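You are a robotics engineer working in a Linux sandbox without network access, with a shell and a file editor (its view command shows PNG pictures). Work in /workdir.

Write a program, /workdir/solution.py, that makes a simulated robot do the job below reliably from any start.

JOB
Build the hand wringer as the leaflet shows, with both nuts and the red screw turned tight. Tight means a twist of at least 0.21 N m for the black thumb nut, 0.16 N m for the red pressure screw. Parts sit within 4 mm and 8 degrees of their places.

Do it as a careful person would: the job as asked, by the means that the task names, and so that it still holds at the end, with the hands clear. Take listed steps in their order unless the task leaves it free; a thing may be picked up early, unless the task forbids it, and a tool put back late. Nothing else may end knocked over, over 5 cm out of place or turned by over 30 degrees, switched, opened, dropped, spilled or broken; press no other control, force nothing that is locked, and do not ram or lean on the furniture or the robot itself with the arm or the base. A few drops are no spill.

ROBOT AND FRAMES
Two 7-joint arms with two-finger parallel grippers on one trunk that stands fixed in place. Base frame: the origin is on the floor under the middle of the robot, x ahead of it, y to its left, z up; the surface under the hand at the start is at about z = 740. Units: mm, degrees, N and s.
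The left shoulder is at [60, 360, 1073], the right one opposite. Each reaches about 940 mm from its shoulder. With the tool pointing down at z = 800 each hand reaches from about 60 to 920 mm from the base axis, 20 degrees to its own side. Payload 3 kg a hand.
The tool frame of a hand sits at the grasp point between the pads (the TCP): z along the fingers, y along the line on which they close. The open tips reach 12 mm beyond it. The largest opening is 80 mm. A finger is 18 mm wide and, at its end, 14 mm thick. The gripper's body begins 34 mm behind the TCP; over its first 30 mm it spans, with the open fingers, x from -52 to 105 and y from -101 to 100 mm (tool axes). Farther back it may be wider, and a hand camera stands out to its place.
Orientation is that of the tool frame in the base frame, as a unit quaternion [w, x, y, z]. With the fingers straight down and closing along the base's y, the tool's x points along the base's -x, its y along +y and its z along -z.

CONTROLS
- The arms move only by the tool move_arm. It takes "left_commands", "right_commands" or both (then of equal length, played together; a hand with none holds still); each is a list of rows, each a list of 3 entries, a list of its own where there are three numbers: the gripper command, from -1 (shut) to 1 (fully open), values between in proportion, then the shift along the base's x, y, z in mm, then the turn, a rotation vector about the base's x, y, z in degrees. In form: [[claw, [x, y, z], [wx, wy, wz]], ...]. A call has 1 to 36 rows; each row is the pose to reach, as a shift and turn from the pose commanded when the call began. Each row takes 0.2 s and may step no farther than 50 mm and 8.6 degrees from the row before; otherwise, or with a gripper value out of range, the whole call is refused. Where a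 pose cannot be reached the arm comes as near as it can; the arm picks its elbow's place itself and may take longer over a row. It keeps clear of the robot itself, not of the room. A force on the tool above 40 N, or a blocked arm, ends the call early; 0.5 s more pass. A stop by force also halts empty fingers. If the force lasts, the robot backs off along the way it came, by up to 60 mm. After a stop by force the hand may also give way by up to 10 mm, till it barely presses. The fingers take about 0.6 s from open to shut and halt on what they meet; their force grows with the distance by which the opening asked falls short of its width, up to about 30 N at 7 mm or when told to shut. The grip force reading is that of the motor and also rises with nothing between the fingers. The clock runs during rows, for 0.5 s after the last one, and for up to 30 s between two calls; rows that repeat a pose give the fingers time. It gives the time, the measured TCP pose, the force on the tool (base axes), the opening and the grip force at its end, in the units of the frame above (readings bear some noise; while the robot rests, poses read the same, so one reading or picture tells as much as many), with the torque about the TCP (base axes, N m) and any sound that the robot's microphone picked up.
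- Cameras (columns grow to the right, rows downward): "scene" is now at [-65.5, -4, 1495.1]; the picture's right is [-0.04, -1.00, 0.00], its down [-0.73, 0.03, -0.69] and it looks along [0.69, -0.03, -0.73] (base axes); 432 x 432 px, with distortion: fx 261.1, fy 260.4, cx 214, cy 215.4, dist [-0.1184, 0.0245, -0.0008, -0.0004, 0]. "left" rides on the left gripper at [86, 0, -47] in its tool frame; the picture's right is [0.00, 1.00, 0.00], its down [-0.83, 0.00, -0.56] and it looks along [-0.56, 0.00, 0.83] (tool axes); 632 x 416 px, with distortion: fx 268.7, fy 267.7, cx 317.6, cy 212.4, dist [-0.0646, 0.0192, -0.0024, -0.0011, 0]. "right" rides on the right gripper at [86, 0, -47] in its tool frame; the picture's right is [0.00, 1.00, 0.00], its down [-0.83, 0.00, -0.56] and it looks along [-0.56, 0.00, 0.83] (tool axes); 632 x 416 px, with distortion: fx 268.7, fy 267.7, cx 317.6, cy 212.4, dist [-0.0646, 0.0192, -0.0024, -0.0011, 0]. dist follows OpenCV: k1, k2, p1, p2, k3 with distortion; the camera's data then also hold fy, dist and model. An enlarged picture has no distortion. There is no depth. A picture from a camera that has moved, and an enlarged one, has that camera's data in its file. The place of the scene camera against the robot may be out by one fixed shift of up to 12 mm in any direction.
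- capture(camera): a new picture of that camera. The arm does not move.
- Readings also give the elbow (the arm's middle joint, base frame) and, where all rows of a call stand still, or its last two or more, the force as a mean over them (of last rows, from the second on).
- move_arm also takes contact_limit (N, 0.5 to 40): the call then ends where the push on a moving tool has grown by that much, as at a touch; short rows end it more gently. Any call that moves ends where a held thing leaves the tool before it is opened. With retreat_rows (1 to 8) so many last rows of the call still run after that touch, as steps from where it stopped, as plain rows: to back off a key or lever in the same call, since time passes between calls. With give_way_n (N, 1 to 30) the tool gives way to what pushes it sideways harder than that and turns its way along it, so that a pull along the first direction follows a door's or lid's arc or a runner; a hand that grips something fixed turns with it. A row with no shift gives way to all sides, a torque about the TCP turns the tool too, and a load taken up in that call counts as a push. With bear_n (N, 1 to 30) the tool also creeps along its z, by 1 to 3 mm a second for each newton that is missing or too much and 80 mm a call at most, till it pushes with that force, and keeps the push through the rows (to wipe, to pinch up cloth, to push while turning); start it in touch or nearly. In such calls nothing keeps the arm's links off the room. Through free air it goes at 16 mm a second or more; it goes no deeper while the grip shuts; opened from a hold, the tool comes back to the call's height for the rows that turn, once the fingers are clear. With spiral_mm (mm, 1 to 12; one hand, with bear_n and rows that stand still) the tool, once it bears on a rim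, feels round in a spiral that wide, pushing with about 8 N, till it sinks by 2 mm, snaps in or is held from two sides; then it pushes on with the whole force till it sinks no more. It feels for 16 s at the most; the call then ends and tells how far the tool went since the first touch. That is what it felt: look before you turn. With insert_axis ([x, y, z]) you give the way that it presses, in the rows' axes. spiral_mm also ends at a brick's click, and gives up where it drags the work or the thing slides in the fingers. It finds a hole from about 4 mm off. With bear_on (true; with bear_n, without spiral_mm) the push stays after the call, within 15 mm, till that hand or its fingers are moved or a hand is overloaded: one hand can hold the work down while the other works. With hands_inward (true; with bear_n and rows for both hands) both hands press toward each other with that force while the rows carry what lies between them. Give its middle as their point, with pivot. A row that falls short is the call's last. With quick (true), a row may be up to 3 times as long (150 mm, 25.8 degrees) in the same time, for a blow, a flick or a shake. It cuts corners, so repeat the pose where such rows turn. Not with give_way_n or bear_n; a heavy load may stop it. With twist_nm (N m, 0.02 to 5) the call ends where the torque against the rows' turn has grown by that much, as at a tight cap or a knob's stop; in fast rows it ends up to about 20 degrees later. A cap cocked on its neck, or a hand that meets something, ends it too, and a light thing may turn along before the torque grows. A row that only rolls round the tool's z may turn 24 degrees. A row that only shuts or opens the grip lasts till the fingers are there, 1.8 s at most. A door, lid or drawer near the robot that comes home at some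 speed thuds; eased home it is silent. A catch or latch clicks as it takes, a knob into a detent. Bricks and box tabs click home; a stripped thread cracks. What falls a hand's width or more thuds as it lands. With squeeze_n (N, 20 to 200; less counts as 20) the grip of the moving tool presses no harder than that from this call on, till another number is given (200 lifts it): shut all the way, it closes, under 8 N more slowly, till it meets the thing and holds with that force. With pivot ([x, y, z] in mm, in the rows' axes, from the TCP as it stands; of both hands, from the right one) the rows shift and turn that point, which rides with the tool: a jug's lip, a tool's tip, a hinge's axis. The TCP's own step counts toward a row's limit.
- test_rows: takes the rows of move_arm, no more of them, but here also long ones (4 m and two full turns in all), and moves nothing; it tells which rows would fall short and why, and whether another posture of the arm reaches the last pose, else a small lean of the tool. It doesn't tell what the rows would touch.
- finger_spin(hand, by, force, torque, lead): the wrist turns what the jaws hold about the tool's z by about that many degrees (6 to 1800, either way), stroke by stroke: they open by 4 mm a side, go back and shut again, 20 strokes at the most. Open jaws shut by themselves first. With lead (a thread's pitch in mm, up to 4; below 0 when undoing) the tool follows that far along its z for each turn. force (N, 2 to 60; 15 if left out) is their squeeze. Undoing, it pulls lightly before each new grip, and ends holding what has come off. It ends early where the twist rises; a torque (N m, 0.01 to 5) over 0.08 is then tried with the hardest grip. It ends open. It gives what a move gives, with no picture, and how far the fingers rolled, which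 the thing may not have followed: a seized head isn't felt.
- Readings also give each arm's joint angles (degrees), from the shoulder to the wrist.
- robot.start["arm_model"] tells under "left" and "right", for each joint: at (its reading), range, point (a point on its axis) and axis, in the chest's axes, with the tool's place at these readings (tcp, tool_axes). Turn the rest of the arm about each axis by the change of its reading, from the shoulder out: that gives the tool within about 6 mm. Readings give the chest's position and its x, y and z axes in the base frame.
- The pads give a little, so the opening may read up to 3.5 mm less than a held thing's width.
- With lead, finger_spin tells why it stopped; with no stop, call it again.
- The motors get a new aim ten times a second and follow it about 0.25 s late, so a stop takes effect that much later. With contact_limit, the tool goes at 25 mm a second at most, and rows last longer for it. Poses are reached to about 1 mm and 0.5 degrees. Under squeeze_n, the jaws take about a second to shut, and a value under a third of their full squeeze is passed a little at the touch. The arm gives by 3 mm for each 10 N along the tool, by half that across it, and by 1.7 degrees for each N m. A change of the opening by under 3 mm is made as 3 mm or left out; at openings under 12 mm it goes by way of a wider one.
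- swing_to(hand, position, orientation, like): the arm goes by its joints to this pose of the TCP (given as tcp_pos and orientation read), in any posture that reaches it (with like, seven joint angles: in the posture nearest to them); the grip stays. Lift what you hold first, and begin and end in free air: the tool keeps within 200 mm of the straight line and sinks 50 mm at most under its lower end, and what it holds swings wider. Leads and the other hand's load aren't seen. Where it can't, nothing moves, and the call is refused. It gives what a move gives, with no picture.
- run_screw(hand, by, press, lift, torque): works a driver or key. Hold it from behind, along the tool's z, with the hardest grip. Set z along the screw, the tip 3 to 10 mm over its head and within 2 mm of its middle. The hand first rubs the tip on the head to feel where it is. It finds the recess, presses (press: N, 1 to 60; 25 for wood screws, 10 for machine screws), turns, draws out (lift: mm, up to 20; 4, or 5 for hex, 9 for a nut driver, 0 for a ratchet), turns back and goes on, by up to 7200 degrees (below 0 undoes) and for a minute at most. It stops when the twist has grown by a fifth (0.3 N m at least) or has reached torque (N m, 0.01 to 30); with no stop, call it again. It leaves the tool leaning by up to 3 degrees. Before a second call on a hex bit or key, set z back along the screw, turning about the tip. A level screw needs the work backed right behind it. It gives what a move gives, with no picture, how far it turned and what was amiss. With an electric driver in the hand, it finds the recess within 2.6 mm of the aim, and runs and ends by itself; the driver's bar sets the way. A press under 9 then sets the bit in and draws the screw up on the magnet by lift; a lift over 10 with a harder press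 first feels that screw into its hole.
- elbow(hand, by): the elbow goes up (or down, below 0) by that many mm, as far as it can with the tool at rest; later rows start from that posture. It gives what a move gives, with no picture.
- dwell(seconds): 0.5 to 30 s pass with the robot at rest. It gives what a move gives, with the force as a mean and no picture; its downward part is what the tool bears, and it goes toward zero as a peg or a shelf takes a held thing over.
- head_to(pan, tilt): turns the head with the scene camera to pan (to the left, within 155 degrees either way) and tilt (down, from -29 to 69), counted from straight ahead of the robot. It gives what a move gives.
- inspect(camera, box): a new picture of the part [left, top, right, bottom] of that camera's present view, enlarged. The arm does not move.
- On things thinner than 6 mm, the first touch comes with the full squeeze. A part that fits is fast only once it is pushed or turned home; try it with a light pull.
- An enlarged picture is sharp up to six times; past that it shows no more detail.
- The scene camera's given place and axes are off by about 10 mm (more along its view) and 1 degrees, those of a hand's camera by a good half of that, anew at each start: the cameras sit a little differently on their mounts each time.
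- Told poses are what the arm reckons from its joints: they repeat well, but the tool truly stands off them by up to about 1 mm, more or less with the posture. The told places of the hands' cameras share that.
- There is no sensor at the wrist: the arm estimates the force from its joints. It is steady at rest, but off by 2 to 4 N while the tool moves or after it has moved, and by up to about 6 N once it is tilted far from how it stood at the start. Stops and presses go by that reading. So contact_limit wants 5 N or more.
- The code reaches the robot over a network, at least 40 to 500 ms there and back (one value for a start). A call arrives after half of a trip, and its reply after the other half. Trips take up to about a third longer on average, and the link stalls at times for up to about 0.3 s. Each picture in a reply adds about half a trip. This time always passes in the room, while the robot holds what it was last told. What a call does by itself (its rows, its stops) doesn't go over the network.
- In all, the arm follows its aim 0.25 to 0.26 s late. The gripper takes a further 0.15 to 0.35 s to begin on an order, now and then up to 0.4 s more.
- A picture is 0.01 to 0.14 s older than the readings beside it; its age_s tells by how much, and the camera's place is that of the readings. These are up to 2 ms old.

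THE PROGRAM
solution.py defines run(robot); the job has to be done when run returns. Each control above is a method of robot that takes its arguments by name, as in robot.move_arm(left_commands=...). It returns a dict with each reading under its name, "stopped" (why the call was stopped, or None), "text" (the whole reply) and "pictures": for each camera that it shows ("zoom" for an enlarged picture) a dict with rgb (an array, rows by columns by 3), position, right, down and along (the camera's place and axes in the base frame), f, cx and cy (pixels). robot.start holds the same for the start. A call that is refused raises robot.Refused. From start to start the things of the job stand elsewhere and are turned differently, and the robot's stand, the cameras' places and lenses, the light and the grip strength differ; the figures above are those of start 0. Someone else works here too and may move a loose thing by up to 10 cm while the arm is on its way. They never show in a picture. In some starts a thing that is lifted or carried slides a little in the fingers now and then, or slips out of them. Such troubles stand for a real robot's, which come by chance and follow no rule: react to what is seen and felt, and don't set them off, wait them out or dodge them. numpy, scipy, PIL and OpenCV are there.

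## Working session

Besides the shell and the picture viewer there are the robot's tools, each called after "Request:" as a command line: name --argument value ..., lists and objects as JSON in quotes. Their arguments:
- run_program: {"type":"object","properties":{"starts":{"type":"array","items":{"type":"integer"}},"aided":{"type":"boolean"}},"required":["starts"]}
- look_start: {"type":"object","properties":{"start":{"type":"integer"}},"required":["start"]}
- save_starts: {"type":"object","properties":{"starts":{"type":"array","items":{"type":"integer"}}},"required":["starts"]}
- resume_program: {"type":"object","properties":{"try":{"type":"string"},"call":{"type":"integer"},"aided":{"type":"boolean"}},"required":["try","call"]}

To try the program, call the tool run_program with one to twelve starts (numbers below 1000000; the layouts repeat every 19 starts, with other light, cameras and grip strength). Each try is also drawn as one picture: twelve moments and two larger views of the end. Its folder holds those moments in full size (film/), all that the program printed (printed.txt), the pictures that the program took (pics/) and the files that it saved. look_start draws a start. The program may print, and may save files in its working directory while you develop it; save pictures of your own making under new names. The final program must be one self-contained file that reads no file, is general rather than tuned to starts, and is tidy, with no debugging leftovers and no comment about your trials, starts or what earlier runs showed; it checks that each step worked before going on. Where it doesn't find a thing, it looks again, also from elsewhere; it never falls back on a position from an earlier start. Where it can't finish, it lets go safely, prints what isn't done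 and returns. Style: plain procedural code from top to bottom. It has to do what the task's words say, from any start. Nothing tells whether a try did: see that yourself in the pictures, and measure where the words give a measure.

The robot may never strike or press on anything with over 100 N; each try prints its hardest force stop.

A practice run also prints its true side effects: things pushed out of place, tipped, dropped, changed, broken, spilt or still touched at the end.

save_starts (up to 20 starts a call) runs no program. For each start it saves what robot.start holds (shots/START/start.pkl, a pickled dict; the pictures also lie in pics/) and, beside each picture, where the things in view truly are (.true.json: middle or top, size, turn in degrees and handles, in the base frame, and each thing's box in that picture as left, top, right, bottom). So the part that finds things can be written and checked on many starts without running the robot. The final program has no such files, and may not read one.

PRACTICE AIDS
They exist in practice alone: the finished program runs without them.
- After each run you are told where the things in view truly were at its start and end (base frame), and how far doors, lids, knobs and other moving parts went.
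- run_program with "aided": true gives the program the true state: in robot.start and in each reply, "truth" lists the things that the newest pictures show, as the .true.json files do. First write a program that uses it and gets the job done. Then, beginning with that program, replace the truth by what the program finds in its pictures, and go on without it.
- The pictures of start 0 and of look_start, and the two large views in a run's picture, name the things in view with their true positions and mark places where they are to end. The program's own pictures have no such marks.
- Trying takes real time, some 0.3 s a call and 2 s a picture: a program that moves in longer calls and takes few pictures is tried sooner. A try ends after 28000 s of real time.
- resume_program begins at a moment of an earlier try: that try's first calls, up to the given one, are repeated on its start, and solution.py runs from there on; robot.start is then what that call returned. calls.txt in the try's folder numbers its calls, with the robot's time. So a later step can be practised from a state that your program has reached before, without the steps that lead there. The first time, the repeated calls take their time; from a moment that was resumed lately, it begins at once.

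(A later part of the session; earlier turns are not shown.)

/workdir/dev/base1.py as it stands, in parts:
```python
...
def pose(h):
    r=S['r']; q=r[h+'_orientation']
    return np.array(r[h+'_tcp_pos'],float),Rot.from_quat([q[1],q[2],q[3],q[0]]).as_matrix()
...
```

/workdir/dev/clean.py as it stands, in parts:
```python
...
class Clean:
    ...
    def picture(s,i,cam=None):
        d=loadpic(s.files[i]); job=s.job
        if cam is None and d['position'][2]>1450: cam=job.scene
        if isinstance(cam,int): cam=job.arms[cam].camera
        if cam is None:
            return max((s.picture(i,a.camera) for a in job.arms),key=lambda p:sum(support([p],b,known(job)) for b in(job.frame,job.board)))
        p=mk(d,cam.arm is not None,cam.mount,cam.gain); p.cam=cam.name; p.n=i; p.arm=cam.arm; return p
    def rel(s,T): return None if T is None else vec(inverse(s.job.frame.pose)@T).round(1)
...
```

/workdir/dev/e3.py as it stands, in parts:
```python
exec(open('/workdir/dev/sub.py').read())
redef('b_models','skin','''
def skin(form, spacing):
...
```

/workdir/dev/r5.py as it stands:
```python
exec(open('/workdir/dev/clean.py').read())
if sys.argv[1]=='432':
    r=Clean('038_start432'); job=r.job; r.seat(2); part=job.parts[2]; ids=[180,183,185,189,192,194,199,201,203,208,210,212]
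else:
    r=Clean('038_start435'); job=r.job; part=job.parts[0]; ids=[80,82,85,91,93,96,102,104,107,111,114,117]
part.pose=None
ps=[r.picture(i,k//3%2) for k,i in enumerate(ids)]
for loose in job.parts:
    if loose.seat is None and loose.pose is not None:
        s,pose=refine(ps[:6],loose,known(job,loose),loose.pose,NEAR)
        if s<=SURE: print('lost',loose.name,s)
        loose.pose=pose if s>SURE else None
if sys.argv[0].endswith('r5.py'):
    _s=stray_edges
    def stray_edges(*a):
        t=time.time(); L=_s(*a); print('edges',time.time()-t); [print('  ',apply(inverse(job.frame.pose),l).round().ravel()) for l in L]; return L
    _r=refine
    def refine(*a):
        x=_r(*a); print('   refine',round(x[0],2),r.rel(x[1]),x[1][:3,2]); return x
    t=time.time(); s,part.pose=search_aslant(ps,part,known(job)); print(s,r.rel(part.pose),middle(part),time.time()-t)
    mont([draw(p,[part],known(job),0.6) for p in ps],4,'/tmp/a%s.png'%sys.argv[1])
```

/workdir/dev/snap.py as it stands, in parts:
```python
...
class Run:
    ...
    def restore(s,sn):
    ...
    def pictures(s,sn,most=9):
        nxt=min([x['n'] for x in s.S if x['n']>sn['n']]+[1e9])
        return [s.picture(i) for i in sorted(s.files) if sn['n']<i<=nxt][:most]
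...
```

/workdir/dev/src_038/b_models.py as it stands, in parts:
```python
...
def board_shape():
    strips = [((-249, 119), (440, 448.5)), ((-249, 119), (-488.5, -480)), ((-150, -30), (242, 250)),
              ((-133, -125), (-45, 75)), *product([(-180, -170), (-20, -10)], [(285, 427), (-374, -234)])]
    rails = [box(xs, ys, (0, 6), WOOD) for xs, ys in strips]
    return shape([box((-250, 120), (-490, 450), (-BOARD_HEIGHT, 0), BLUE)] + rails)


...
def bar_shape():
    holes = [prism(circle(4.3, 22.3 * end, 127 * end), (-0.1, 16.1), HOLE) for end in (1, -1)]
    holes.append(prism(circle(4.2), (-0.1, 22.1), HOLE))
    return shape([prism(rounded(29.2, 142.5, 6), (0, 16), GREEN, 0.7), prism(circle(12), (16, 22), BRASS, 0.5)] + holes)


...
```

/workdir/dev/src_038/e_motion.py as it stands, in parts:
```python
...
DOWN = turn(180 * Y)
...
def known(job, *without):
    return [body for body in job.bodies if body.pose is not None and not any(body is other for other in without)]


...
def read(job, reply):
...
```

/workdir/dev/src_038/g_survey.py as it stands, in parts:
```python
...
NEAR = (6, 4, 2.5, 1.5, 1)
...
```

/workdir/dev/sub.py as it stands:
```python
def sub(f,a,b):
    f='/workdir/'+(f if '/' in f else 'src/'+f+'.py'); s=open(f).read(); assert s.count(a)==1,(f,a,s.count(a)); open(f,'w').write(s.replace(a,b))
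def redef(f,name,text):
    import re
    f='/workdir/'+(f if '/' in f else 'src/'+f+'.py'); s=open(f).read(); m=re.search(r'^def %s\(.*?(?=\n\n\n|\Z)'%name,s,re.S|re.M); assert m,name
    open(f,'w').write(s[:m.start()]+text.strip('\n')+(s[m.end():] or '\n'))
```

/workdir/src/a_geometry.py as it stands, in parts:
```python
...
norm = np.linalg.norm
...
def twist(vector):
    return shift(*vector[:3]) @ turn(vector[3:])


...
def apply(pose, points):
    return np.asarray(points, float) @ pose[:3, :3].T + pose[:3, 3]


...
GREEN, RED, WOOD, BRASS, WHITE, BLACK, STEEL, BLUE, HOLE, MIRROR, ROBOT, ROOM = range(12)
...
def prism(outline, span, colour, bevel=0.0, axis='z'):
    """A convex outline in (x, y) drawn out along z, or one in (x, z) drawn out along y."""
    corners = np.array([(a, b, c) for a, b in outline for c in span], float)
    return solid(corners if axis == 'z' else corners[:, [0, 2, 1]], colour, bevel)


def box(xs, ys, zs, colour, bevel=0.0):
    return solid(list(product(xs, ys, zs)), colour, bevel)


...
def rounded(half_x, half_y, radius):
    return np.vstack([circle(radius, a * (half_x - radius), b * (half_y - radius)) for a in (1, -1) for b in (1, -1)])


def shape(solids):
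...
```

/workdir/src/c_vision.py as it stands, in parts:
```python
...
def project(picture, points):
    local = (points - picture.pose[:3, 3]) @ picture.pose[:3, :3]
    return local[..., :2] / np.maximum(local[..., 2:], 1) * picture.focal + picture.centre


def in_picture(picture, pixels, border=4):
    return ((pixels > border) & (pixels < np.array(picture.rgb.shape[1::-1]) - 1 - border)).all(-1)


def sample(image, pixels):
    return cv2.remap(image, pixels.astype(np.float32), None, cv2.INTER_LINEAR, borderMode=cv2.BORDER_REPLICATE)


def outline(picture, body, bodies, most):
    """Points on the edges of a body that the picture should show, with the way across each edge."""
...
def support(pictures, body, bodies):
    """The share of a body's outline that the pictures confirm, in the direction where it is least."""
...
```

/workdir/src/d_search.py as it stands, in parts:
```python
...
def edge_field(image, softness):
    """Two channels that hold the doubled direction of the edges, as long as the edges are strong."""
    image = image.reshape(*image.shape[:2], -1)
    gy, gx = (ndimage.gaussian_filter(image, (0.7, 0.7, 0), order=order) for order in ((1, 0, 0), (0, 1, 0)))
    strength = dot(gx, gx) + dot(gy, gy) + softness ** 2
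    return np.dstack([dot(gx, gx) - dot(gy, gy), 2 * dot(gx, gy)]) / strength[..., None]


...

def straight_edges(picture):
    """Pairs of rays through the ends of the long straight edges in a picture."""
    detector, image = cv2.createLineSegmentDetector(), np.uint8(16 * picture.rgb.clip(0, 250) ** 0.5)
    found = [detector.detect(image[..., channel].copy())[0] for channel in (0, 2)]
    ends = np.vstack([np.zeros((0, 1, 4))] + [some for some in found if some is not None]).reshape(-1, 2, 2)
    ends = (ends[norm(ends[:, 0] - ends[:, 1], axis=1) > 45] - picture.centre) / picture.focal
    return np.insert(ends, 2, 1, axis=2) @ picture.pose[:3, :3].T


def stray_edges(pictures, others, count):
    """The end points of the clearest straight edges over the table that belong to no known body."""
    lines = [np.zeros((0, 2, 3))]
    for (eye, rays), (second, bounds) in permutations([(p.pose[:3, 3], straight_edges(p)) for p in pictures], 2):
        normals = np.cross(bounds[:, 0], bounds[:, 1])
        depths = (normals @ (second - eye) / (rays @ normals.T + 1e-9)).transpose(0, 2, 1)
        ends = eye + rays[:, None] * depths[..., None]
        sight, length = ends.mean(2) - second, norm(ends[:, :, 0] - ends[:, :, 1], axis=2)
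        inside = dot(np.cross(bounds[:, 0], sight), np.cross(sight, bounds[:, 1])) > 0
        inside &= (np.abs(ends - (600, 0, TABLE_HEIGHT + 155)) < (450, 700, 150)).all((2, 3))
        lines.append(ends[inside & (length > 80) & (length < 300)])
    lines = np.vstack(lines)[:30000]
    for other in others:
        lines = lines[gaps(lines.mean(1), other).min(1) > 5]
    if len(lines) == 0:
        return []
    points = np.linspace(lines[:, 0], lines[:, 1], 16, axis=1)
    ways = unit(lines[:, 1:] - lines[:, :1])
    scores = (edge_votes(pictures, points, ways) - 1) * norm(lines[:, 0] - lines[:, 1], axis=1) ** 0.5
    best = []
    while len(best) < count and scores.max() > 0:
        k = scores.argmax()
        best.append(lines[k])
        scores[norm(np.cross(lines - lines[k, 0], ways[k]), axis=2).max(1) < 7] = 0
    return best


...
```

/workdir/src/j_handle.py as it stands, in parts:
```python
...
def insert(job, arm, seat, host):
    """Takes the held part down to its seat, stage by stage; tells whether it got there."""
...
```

View /tmp/a.png

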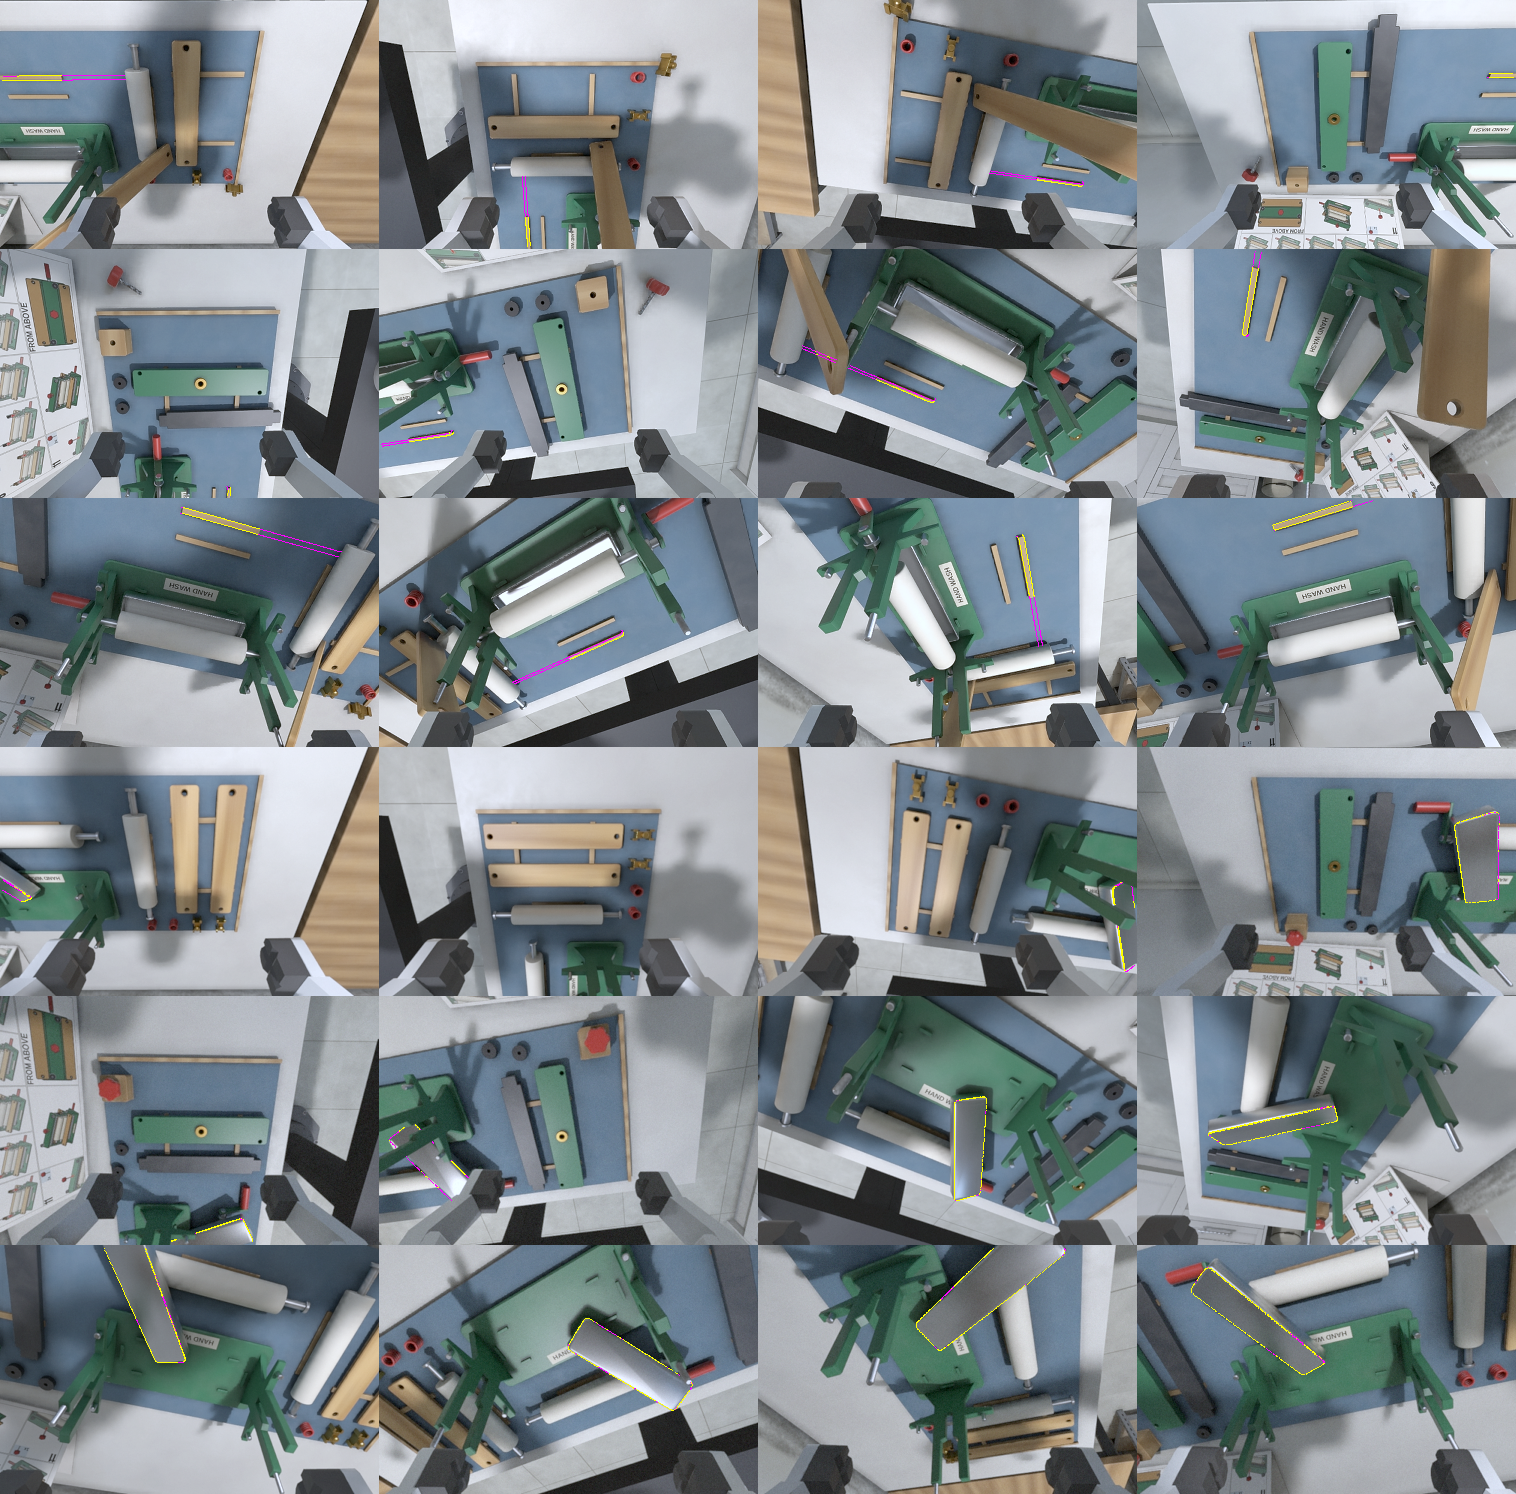

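```bash
cd /workdir; python3 - <<'E'
exec(open('/workdir/dev/sub.py').read())
sub('b_models','''((-249, 119), (-488.5, -480)), ((-150, -30), (242, 250)),
              ((-133, -125), (-45, 75)), *product([(-180, -170), (-20, -10)], [(285, 427), (-374, -234)])]''','''((-249, 119), (-488.5, -480)),
              *product([(-150, -30)], [(200, 208), (242, 250)]), *product([(-175, -167), (-133, -125)], [(-45, 75)]),
              *product([(-180, -170), (-20, -10)], [(285, 427), (-374, -234)])]''')
redef('d_search','straight_edges','''
def straight_edges(picture, others):
    """Gives the picture a field of the edges that no known body accounts for. Returns pairs of rays through the
    ends of the long straight ones."""
    unknown = np.ones(picture.rgb.shape[:2], np.float32)
    for body in others:
        columns, rows = project(picture, outline(picture, body, others, 4000).points).round().astype(int).T
        unknown[rows.clip(0, len(unknown) - 1), columns.clip(0, len(unknown.T) - 1)] = 0
    unknown = cv2.erode(unknown, np.ones((5, 5)))
    picture.field = edge_field(cv2.GaussianBlur(np.log(picture.rgb + 25), (0, 0), 1), 0.04) * unknown[..., None]
    detector, image = cv2.createLineSegmentDetector(), np.uint8(16 * picture.rgb.clip(0, 250) ** 0.5)
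    found = [detector.detect(image[..., channel].copy())[0] for channel in (0, 2)]
    ends = np.vstack([np.zeros((1, 1, 4))] + [some for some in found if some is not None]).reshape(-1, 2, 2)
    shares = sample(unknown, np.linspace(ends[:, 0], ends[:, 1], 10)).mean(0)
    ends = ends[(shares > 0.6) & (norm(ends[:, 0] - ends[:, 1], axis=1) > 45)]
    return np.insert((ends - picture.centre) / picture.focal, 2, 1, axis=2) @ picture.pose[:3, :3].T
''')
sub('d_search','''    for (eye, rays), (second, bounds) in permutations([(p.pose[:3, 3], straight_edges(p)) for p in pictures], 2):
''','''    views = [(picture.pose[:3, 3], straight_edges(picture, others)) for picture in pictures]
    for (eye, rays), (second, bounds) in permutations(views, 2):
''')
E
export OMP_NUM_THREADS=1; python3 dev/r5.py 432 > /tmp/o1 2>&1 & python3 dev/r5.py 435 > /tmp/o2 2>&1; wait; cat /tmp/o1; tail -32 /tmp/o2; python3 - <<'E'
import cv2,numpy as np,glob
fs=['runs/038_start435/pics/%03d_zoom.png'%k for k in(57,60,64,121,124,128)]
ims=[cv2.resize(cv2.imread(f),(505,333)) for f in fs]
a=cv2.imread('/tmp/a432.png')[:,:1515]
cv2.imwrite('/tmp/a.png',np.vstack([a,np.hstack(ims[:3]),np.hstack(ims[3:])]))
E
```

```text
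edges 2.523658275604248
   [ 30. 242.  72.  31. 163. 194.]
   [-19. 266.  14. -19. 118. 242.]
   [-161.   78.    7. -162.  -27.    3.]
   [-246.  145.   92. -246. -104.   92.]
   [-143.  610.    1.  123.  610.    1.]
   [-219.   57.  152. -219. -137.  152.]
   [-285.  274.   -2. -284.   15.   -0.]
   [-166. -289.   16.  -29. -286.   18.]
   [-349.   40.   11. -241.  208.   95.]
   [-276.  202.    7. -266.   19.   18.]
   refine 0.85 [   9.3  194.9  119.2   14.4  -82.8 -153. ] [-0.19  0.82  0.54]
   refine 0.85 [  7.6 202.5 124.1  -8.2 149.8 -81.1] [ 0.19 -0.82 -0.54]
   refine 0.86 [  7.6 202.5 124.2 122.7   6.7  11.6] [ 0.19 -0.82 -0.54]
   refine 0.85 [  9.3 194.9 119.2 -56.7  -9.9   5.7] [-0.19  0.82  0.54]
   refine 0.84 [   9.4  194.9  119.2   14.7  -82.8 -152.8] [-0.19  0.82  0.54]
   refine 0.83 [  7.6 202.4 124.1  -8.3 149.6 -81.1] [ 0.19 -0.82 -0.54]
   refine 0.84 [  7.6 202.4 124.1 122.6   6.8  11.8] [ 0.19 -0.82 -0.54]
   refine 0.83 [  9.4 194.9 119.1 -56.7 -10.1   5.8] [-0.19  0.82  0.54]
   refine 0.02 [-309.2  146.2   12.8  -75.    -2.3 -162.5] [0.76 0.03 0.65]
   refine 0.01 [-301.8  154.4   18.5    0.7 -130.4    1.7] [-0.76 -0.03 -0.65]
   refine 0.02 [-302.6  152.4   18.4  161.8    1.7  -74.7] [-0.76 -0.04 -0.65]
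   refine 0.02 [-309.5  152.4   12.5   -1.9   49.5    1.1] [0.76 0.04 0.65]
   refine 0.02 [-296.1  139.1   23.8  -61.7  -11.6 -163.9] [0.65 0.15 0.74]
   refine 0.02 [-289.8  138.6   31.     5.9 -138.4   10.1] [-0.65 -0.15 -0.74]
   refine 0.02 [-290.   142.9   30.9  161.     6.8  -60.6] [-0.65 -0.16 -0.74]
   refine 0.02 [-296.1  140.4   23.9   -8.4   41.2    4.8] [0.65 0.16 0.74]
0.8561546827193584 [  7.6 202.5 124.2 122.7   6.7  11.6] [622.66 199.62 870.21] 16.385393381118774
edges 2.3613643646240234
   [-130. -121.   50.   -8.  -51.   34.]
   [-116.   77.    6. -117.  -27.    4.]
   [ -37.   -7.   49. -202. -101.   72.]
   [-132.  -29.   37. -127.   83.   41.]
   [-128.  100.   41. -128.  -49.   43.]
   [-119.   55.   51. -119.  -46.   51.]
   [-126.  101.   35. -132.  -45.   60.]
   [-119.  -52.   58. -119.   63.   55.]
   [-116.  103.    6. -112.  -20.   11.]
   [-120.  104.   13. -118.  -58.    6.]
   refine 0.72 [-112.8  -72.2   32.     4.1   21.8  -60.6] [ 0.27 -0.24  0.93]
   refine 0.37 [-107.6  -77.9   55.2 -148.9   88.1   31.5] [-0.27  0.24 -0.93]
   refine 0.38 [-108.2  -78.2   55.4  -81.1 -137.1   -5.9] [-0.27  0.24 -0.93]
   refine 0.72 [-112.8  -72.1   32.    25.    -4.7  117. ] [ 0.27 -0.24  0.93]
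   refine 0.76 [-111.8  -74.4   30.5   17.8   -0.5  118.3] [ 0.22 -0.14  0.97]
   refine 0.51 [-108.3  -76.5   59.   -84.2 -143.6   -0. ] [-0.2   0.12 -0.97]
   refine 0.52 [-108.3  -76.4   58.9 -154.2   90.4   21.2] [-0.2   0.12 -0.97]
   refine 0.75 [-111.7  -74.4   30.5    0.4   15.4  -60.6] [ 0.22 -0.14  0.97]
   refine 0.09 [-100.    55.6   20.8 -136.6   -6.3  102.8] [-0.96  0.08 -0.27]
   refine 0.03 [-122.3   57.7   39.     2.6   73.9    3.3] [ 0.96 -0.    0.28]
   refine 0.03 [-122.8   58.5   38.4 -106.3    4.6 -141.3] [ 0.96 -0.01  0.28]
   refine 0.08 [-101.8   61.    12.5   -1.  -106.1    0.7] [-0.96  0.   -0.28]
   refine 0.04 [-105.1   52.3    8.7   -0.5  -90.     1.3] [-1.   -0.01 -0.  ]
   refine 0.1 [-115.7   61.    37.6  127.1    0.4  127.2] [1. 0. 0.]
   refine 0.09 [-117.3   57.8   40.3    0.6   90.     2.4] [1.   0.02 0.  ]
   refine 0.06 [-105.1   51.5    8.7  126.5   -0.7 -126.4] [-1.   -0.01 -0.  ]
0.7557471301664289 [-111.8  -74.4   30.5   17.8   -0.5  118.3] [555.73 -25.59 790.57] 16.938366174697876
```

View /tmp/a.png

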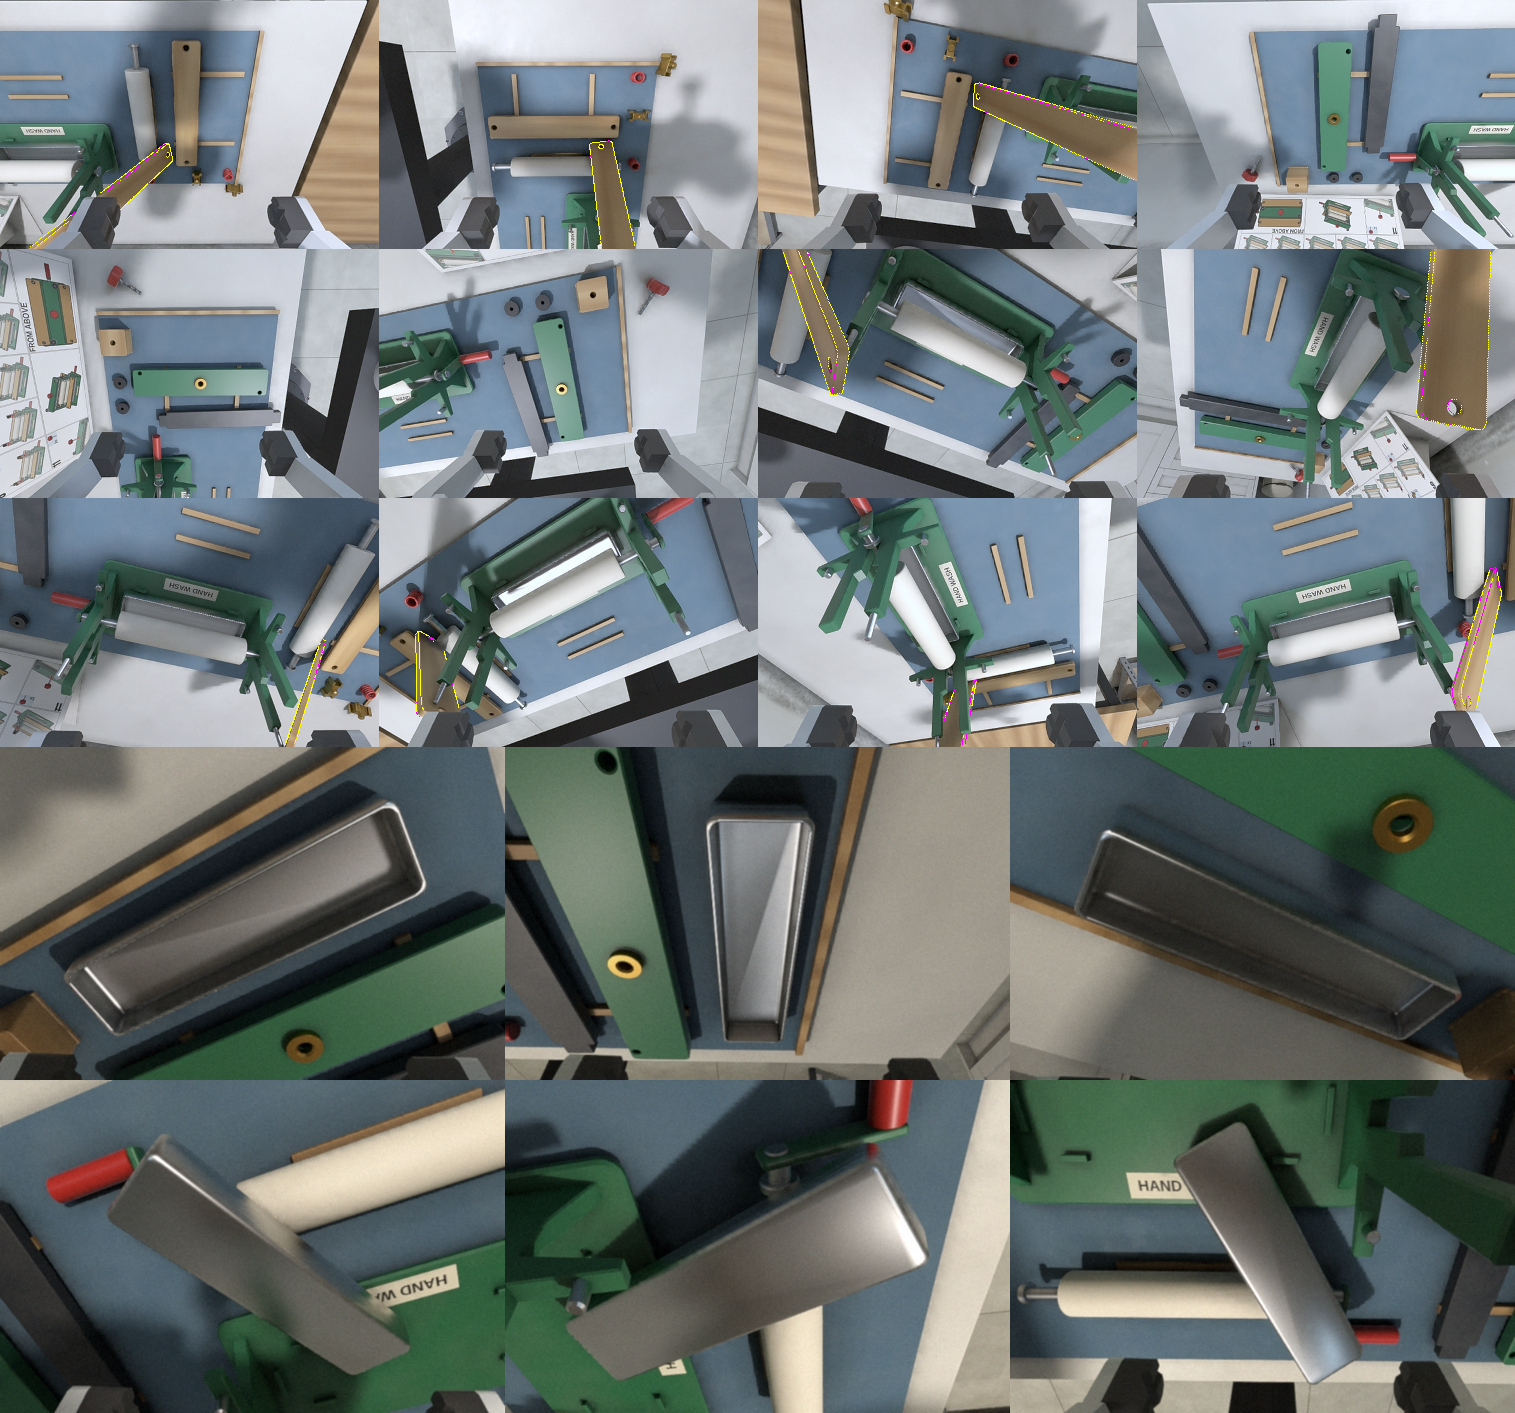

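```bash
cd /workdir; cat > dev/r6.py <<'E'
exec(open('/workdir/dev/clean.py').read())
def gm(hx,hy,z):
    walls=[box((25.4*s,30*s),(-104,104),(0,24),MIRROR) for s in(1,-1)]+[box((-27,27),(102*s,106.5*s),(0,24),MIRROR) for s in(1,-1)]
    return shape([prism(rounded(hx,hy,5),(0,z),STEEL)]+walls)
b=bar_shape(); M={'drip gutter':[gm(24.5,101,2),gm(23.5,100,2),gm(25,101.6,3.5)],'top bar':[shape([prism(rounded(29.2, 142.5, 6), (0, 16), MIRROR)]+b.solids[1:])]}
def tex(ps,part):
    g=apply(part.pose,np.dstack([*np.meshgrid(np.arange(-21,21.1,.7),np.arange(-96,96.1,.7)),np.full((275,61),24)])); out=[]
    for p in ps:
        u=project(p,g); im=np.log(sample(p.rgb,u).mean(2)+20); e=np.abs(ndimage.gaussian_filter(im,(12,1.5),order=(0,2),mode='nearest'))[:,3:-3].max(1)
        out.append(np.median(e[in_picture(p,u).all(1)])*1000)
    return out
def marks(ps,part,o): return [support(ps,Record(shape=m,pose=part.pose),o) for m in M[part.name]]+(tex(ps,part) if part.name[0]=='d' else [])
if sys.argv[1]=='up':
  out={}
  for d in sorted(glob.glob('/workdir/runs/03[127]_*')):
    r=Run(os.path.basename(d))
    for k,sn in enumerate(r.S[:-1]):
        job,part,arm=r.restore(sn)
        if sn['tag']!='look' or part.name not in M: continue
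        ps=r.pictures(sn,2); job,part,arm=r.restore(sn); o=known(job,part); s,part.pose=refine(ps,part,o,part.pose,NEAR)
        if s>0.55 and len(ps)==2: out.setdefault(part.name,[]).append(marks(ps,part,o))
  for k,v in out.items(): v=np.array(v); print(k,len(v),'\n',np.sort(v,0)[[0,1,2,5,len(v)//2]]); print(np.sort(v[:,-2:].max(1))[:5])
else:
    r=Clean('038_start435'); job=r.job; part=job.parts[0]; P=job.frame.pose@twist(np.array([-111.8,-74.4,30.5,17.8,-0.5,118.3])); o=known(job,part)
    for ids in((121,124),(124,128),(121,128),(151,155),(111,117)):
        ps=[r.picture(i) for i in ids]; s,part.pose=refine(ps,part,o,P,NEAR); print(ids,round(s,2),np.array(marks(ps,part,o)))
E
export OMP_NUM_THREADS=1; python3 dev/r6.py up > /tmp/o1 2>&1 & python3 dev/r6.py down > /tmp/o2 2>&1; wait; cat /tmp/o1 /tmp/o2
cat > dev/r7.py <<'E'
import sys; sys.argv.append('432')
exec(open('/workdir/dev/r5.py').read())
part.pose=job.frame.pose@twist(np.array([9.3,194.9,119.2,-56.7,-9.9,5.7]))
for f,a in((plan_seating,(job.frame.pose@part.seats[0],)),(plan_regrip,())):
    m=f(job,part,*a); print(m and (m.arm.name,m.cost,r.rel(part.pose@m.same@m.grip.pose@DOWN),r.rel(m.goal)))
E
python3 dev/r7.py
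```

```text
drip gutter 55 
 [[ 0.04  0.02  0.08  6.5  10.26]
 [ 0.05  0.06  0.1   6.99 24.27]
 [ 0.06  0.06  0.15  8.25 27.91]
 [ 0.07  0.07  0.2  19.84 29.59]
 [ 0.13  0.14  0.46 27.95 74.06]]
[24.27 29.59 30.32 30.44 30.6 ]
top bar 68 
 [[0.29]
 [0.3 ]
 [0.31]
 [0.33]
 [0.67]]
[0.29 0.3  0.31 0.31 0.32]
(121, 124) 0.74 [0.01 0.02 0.03 2.21 2.  ]
(124, 128) 0.8 [0.01 0.01 0.04 1.99 2.86]
(121, 128) 0.72 [0.02 0.01 0.06 2.21 2.82]
(151, 155) 0.57 [0.04 0.04 0.02 2.51 2.63]
(111, 117) 0.72 [0.03 0.02 0.04 3.63 2.45]
('left', np.float64(6.178821527066164), array([  7.1, 204. , 125.8, -27.4, -41.4, -78.3]), array([ 62.,   0.,  85.,   0.,  -0., 180.]))
None
```

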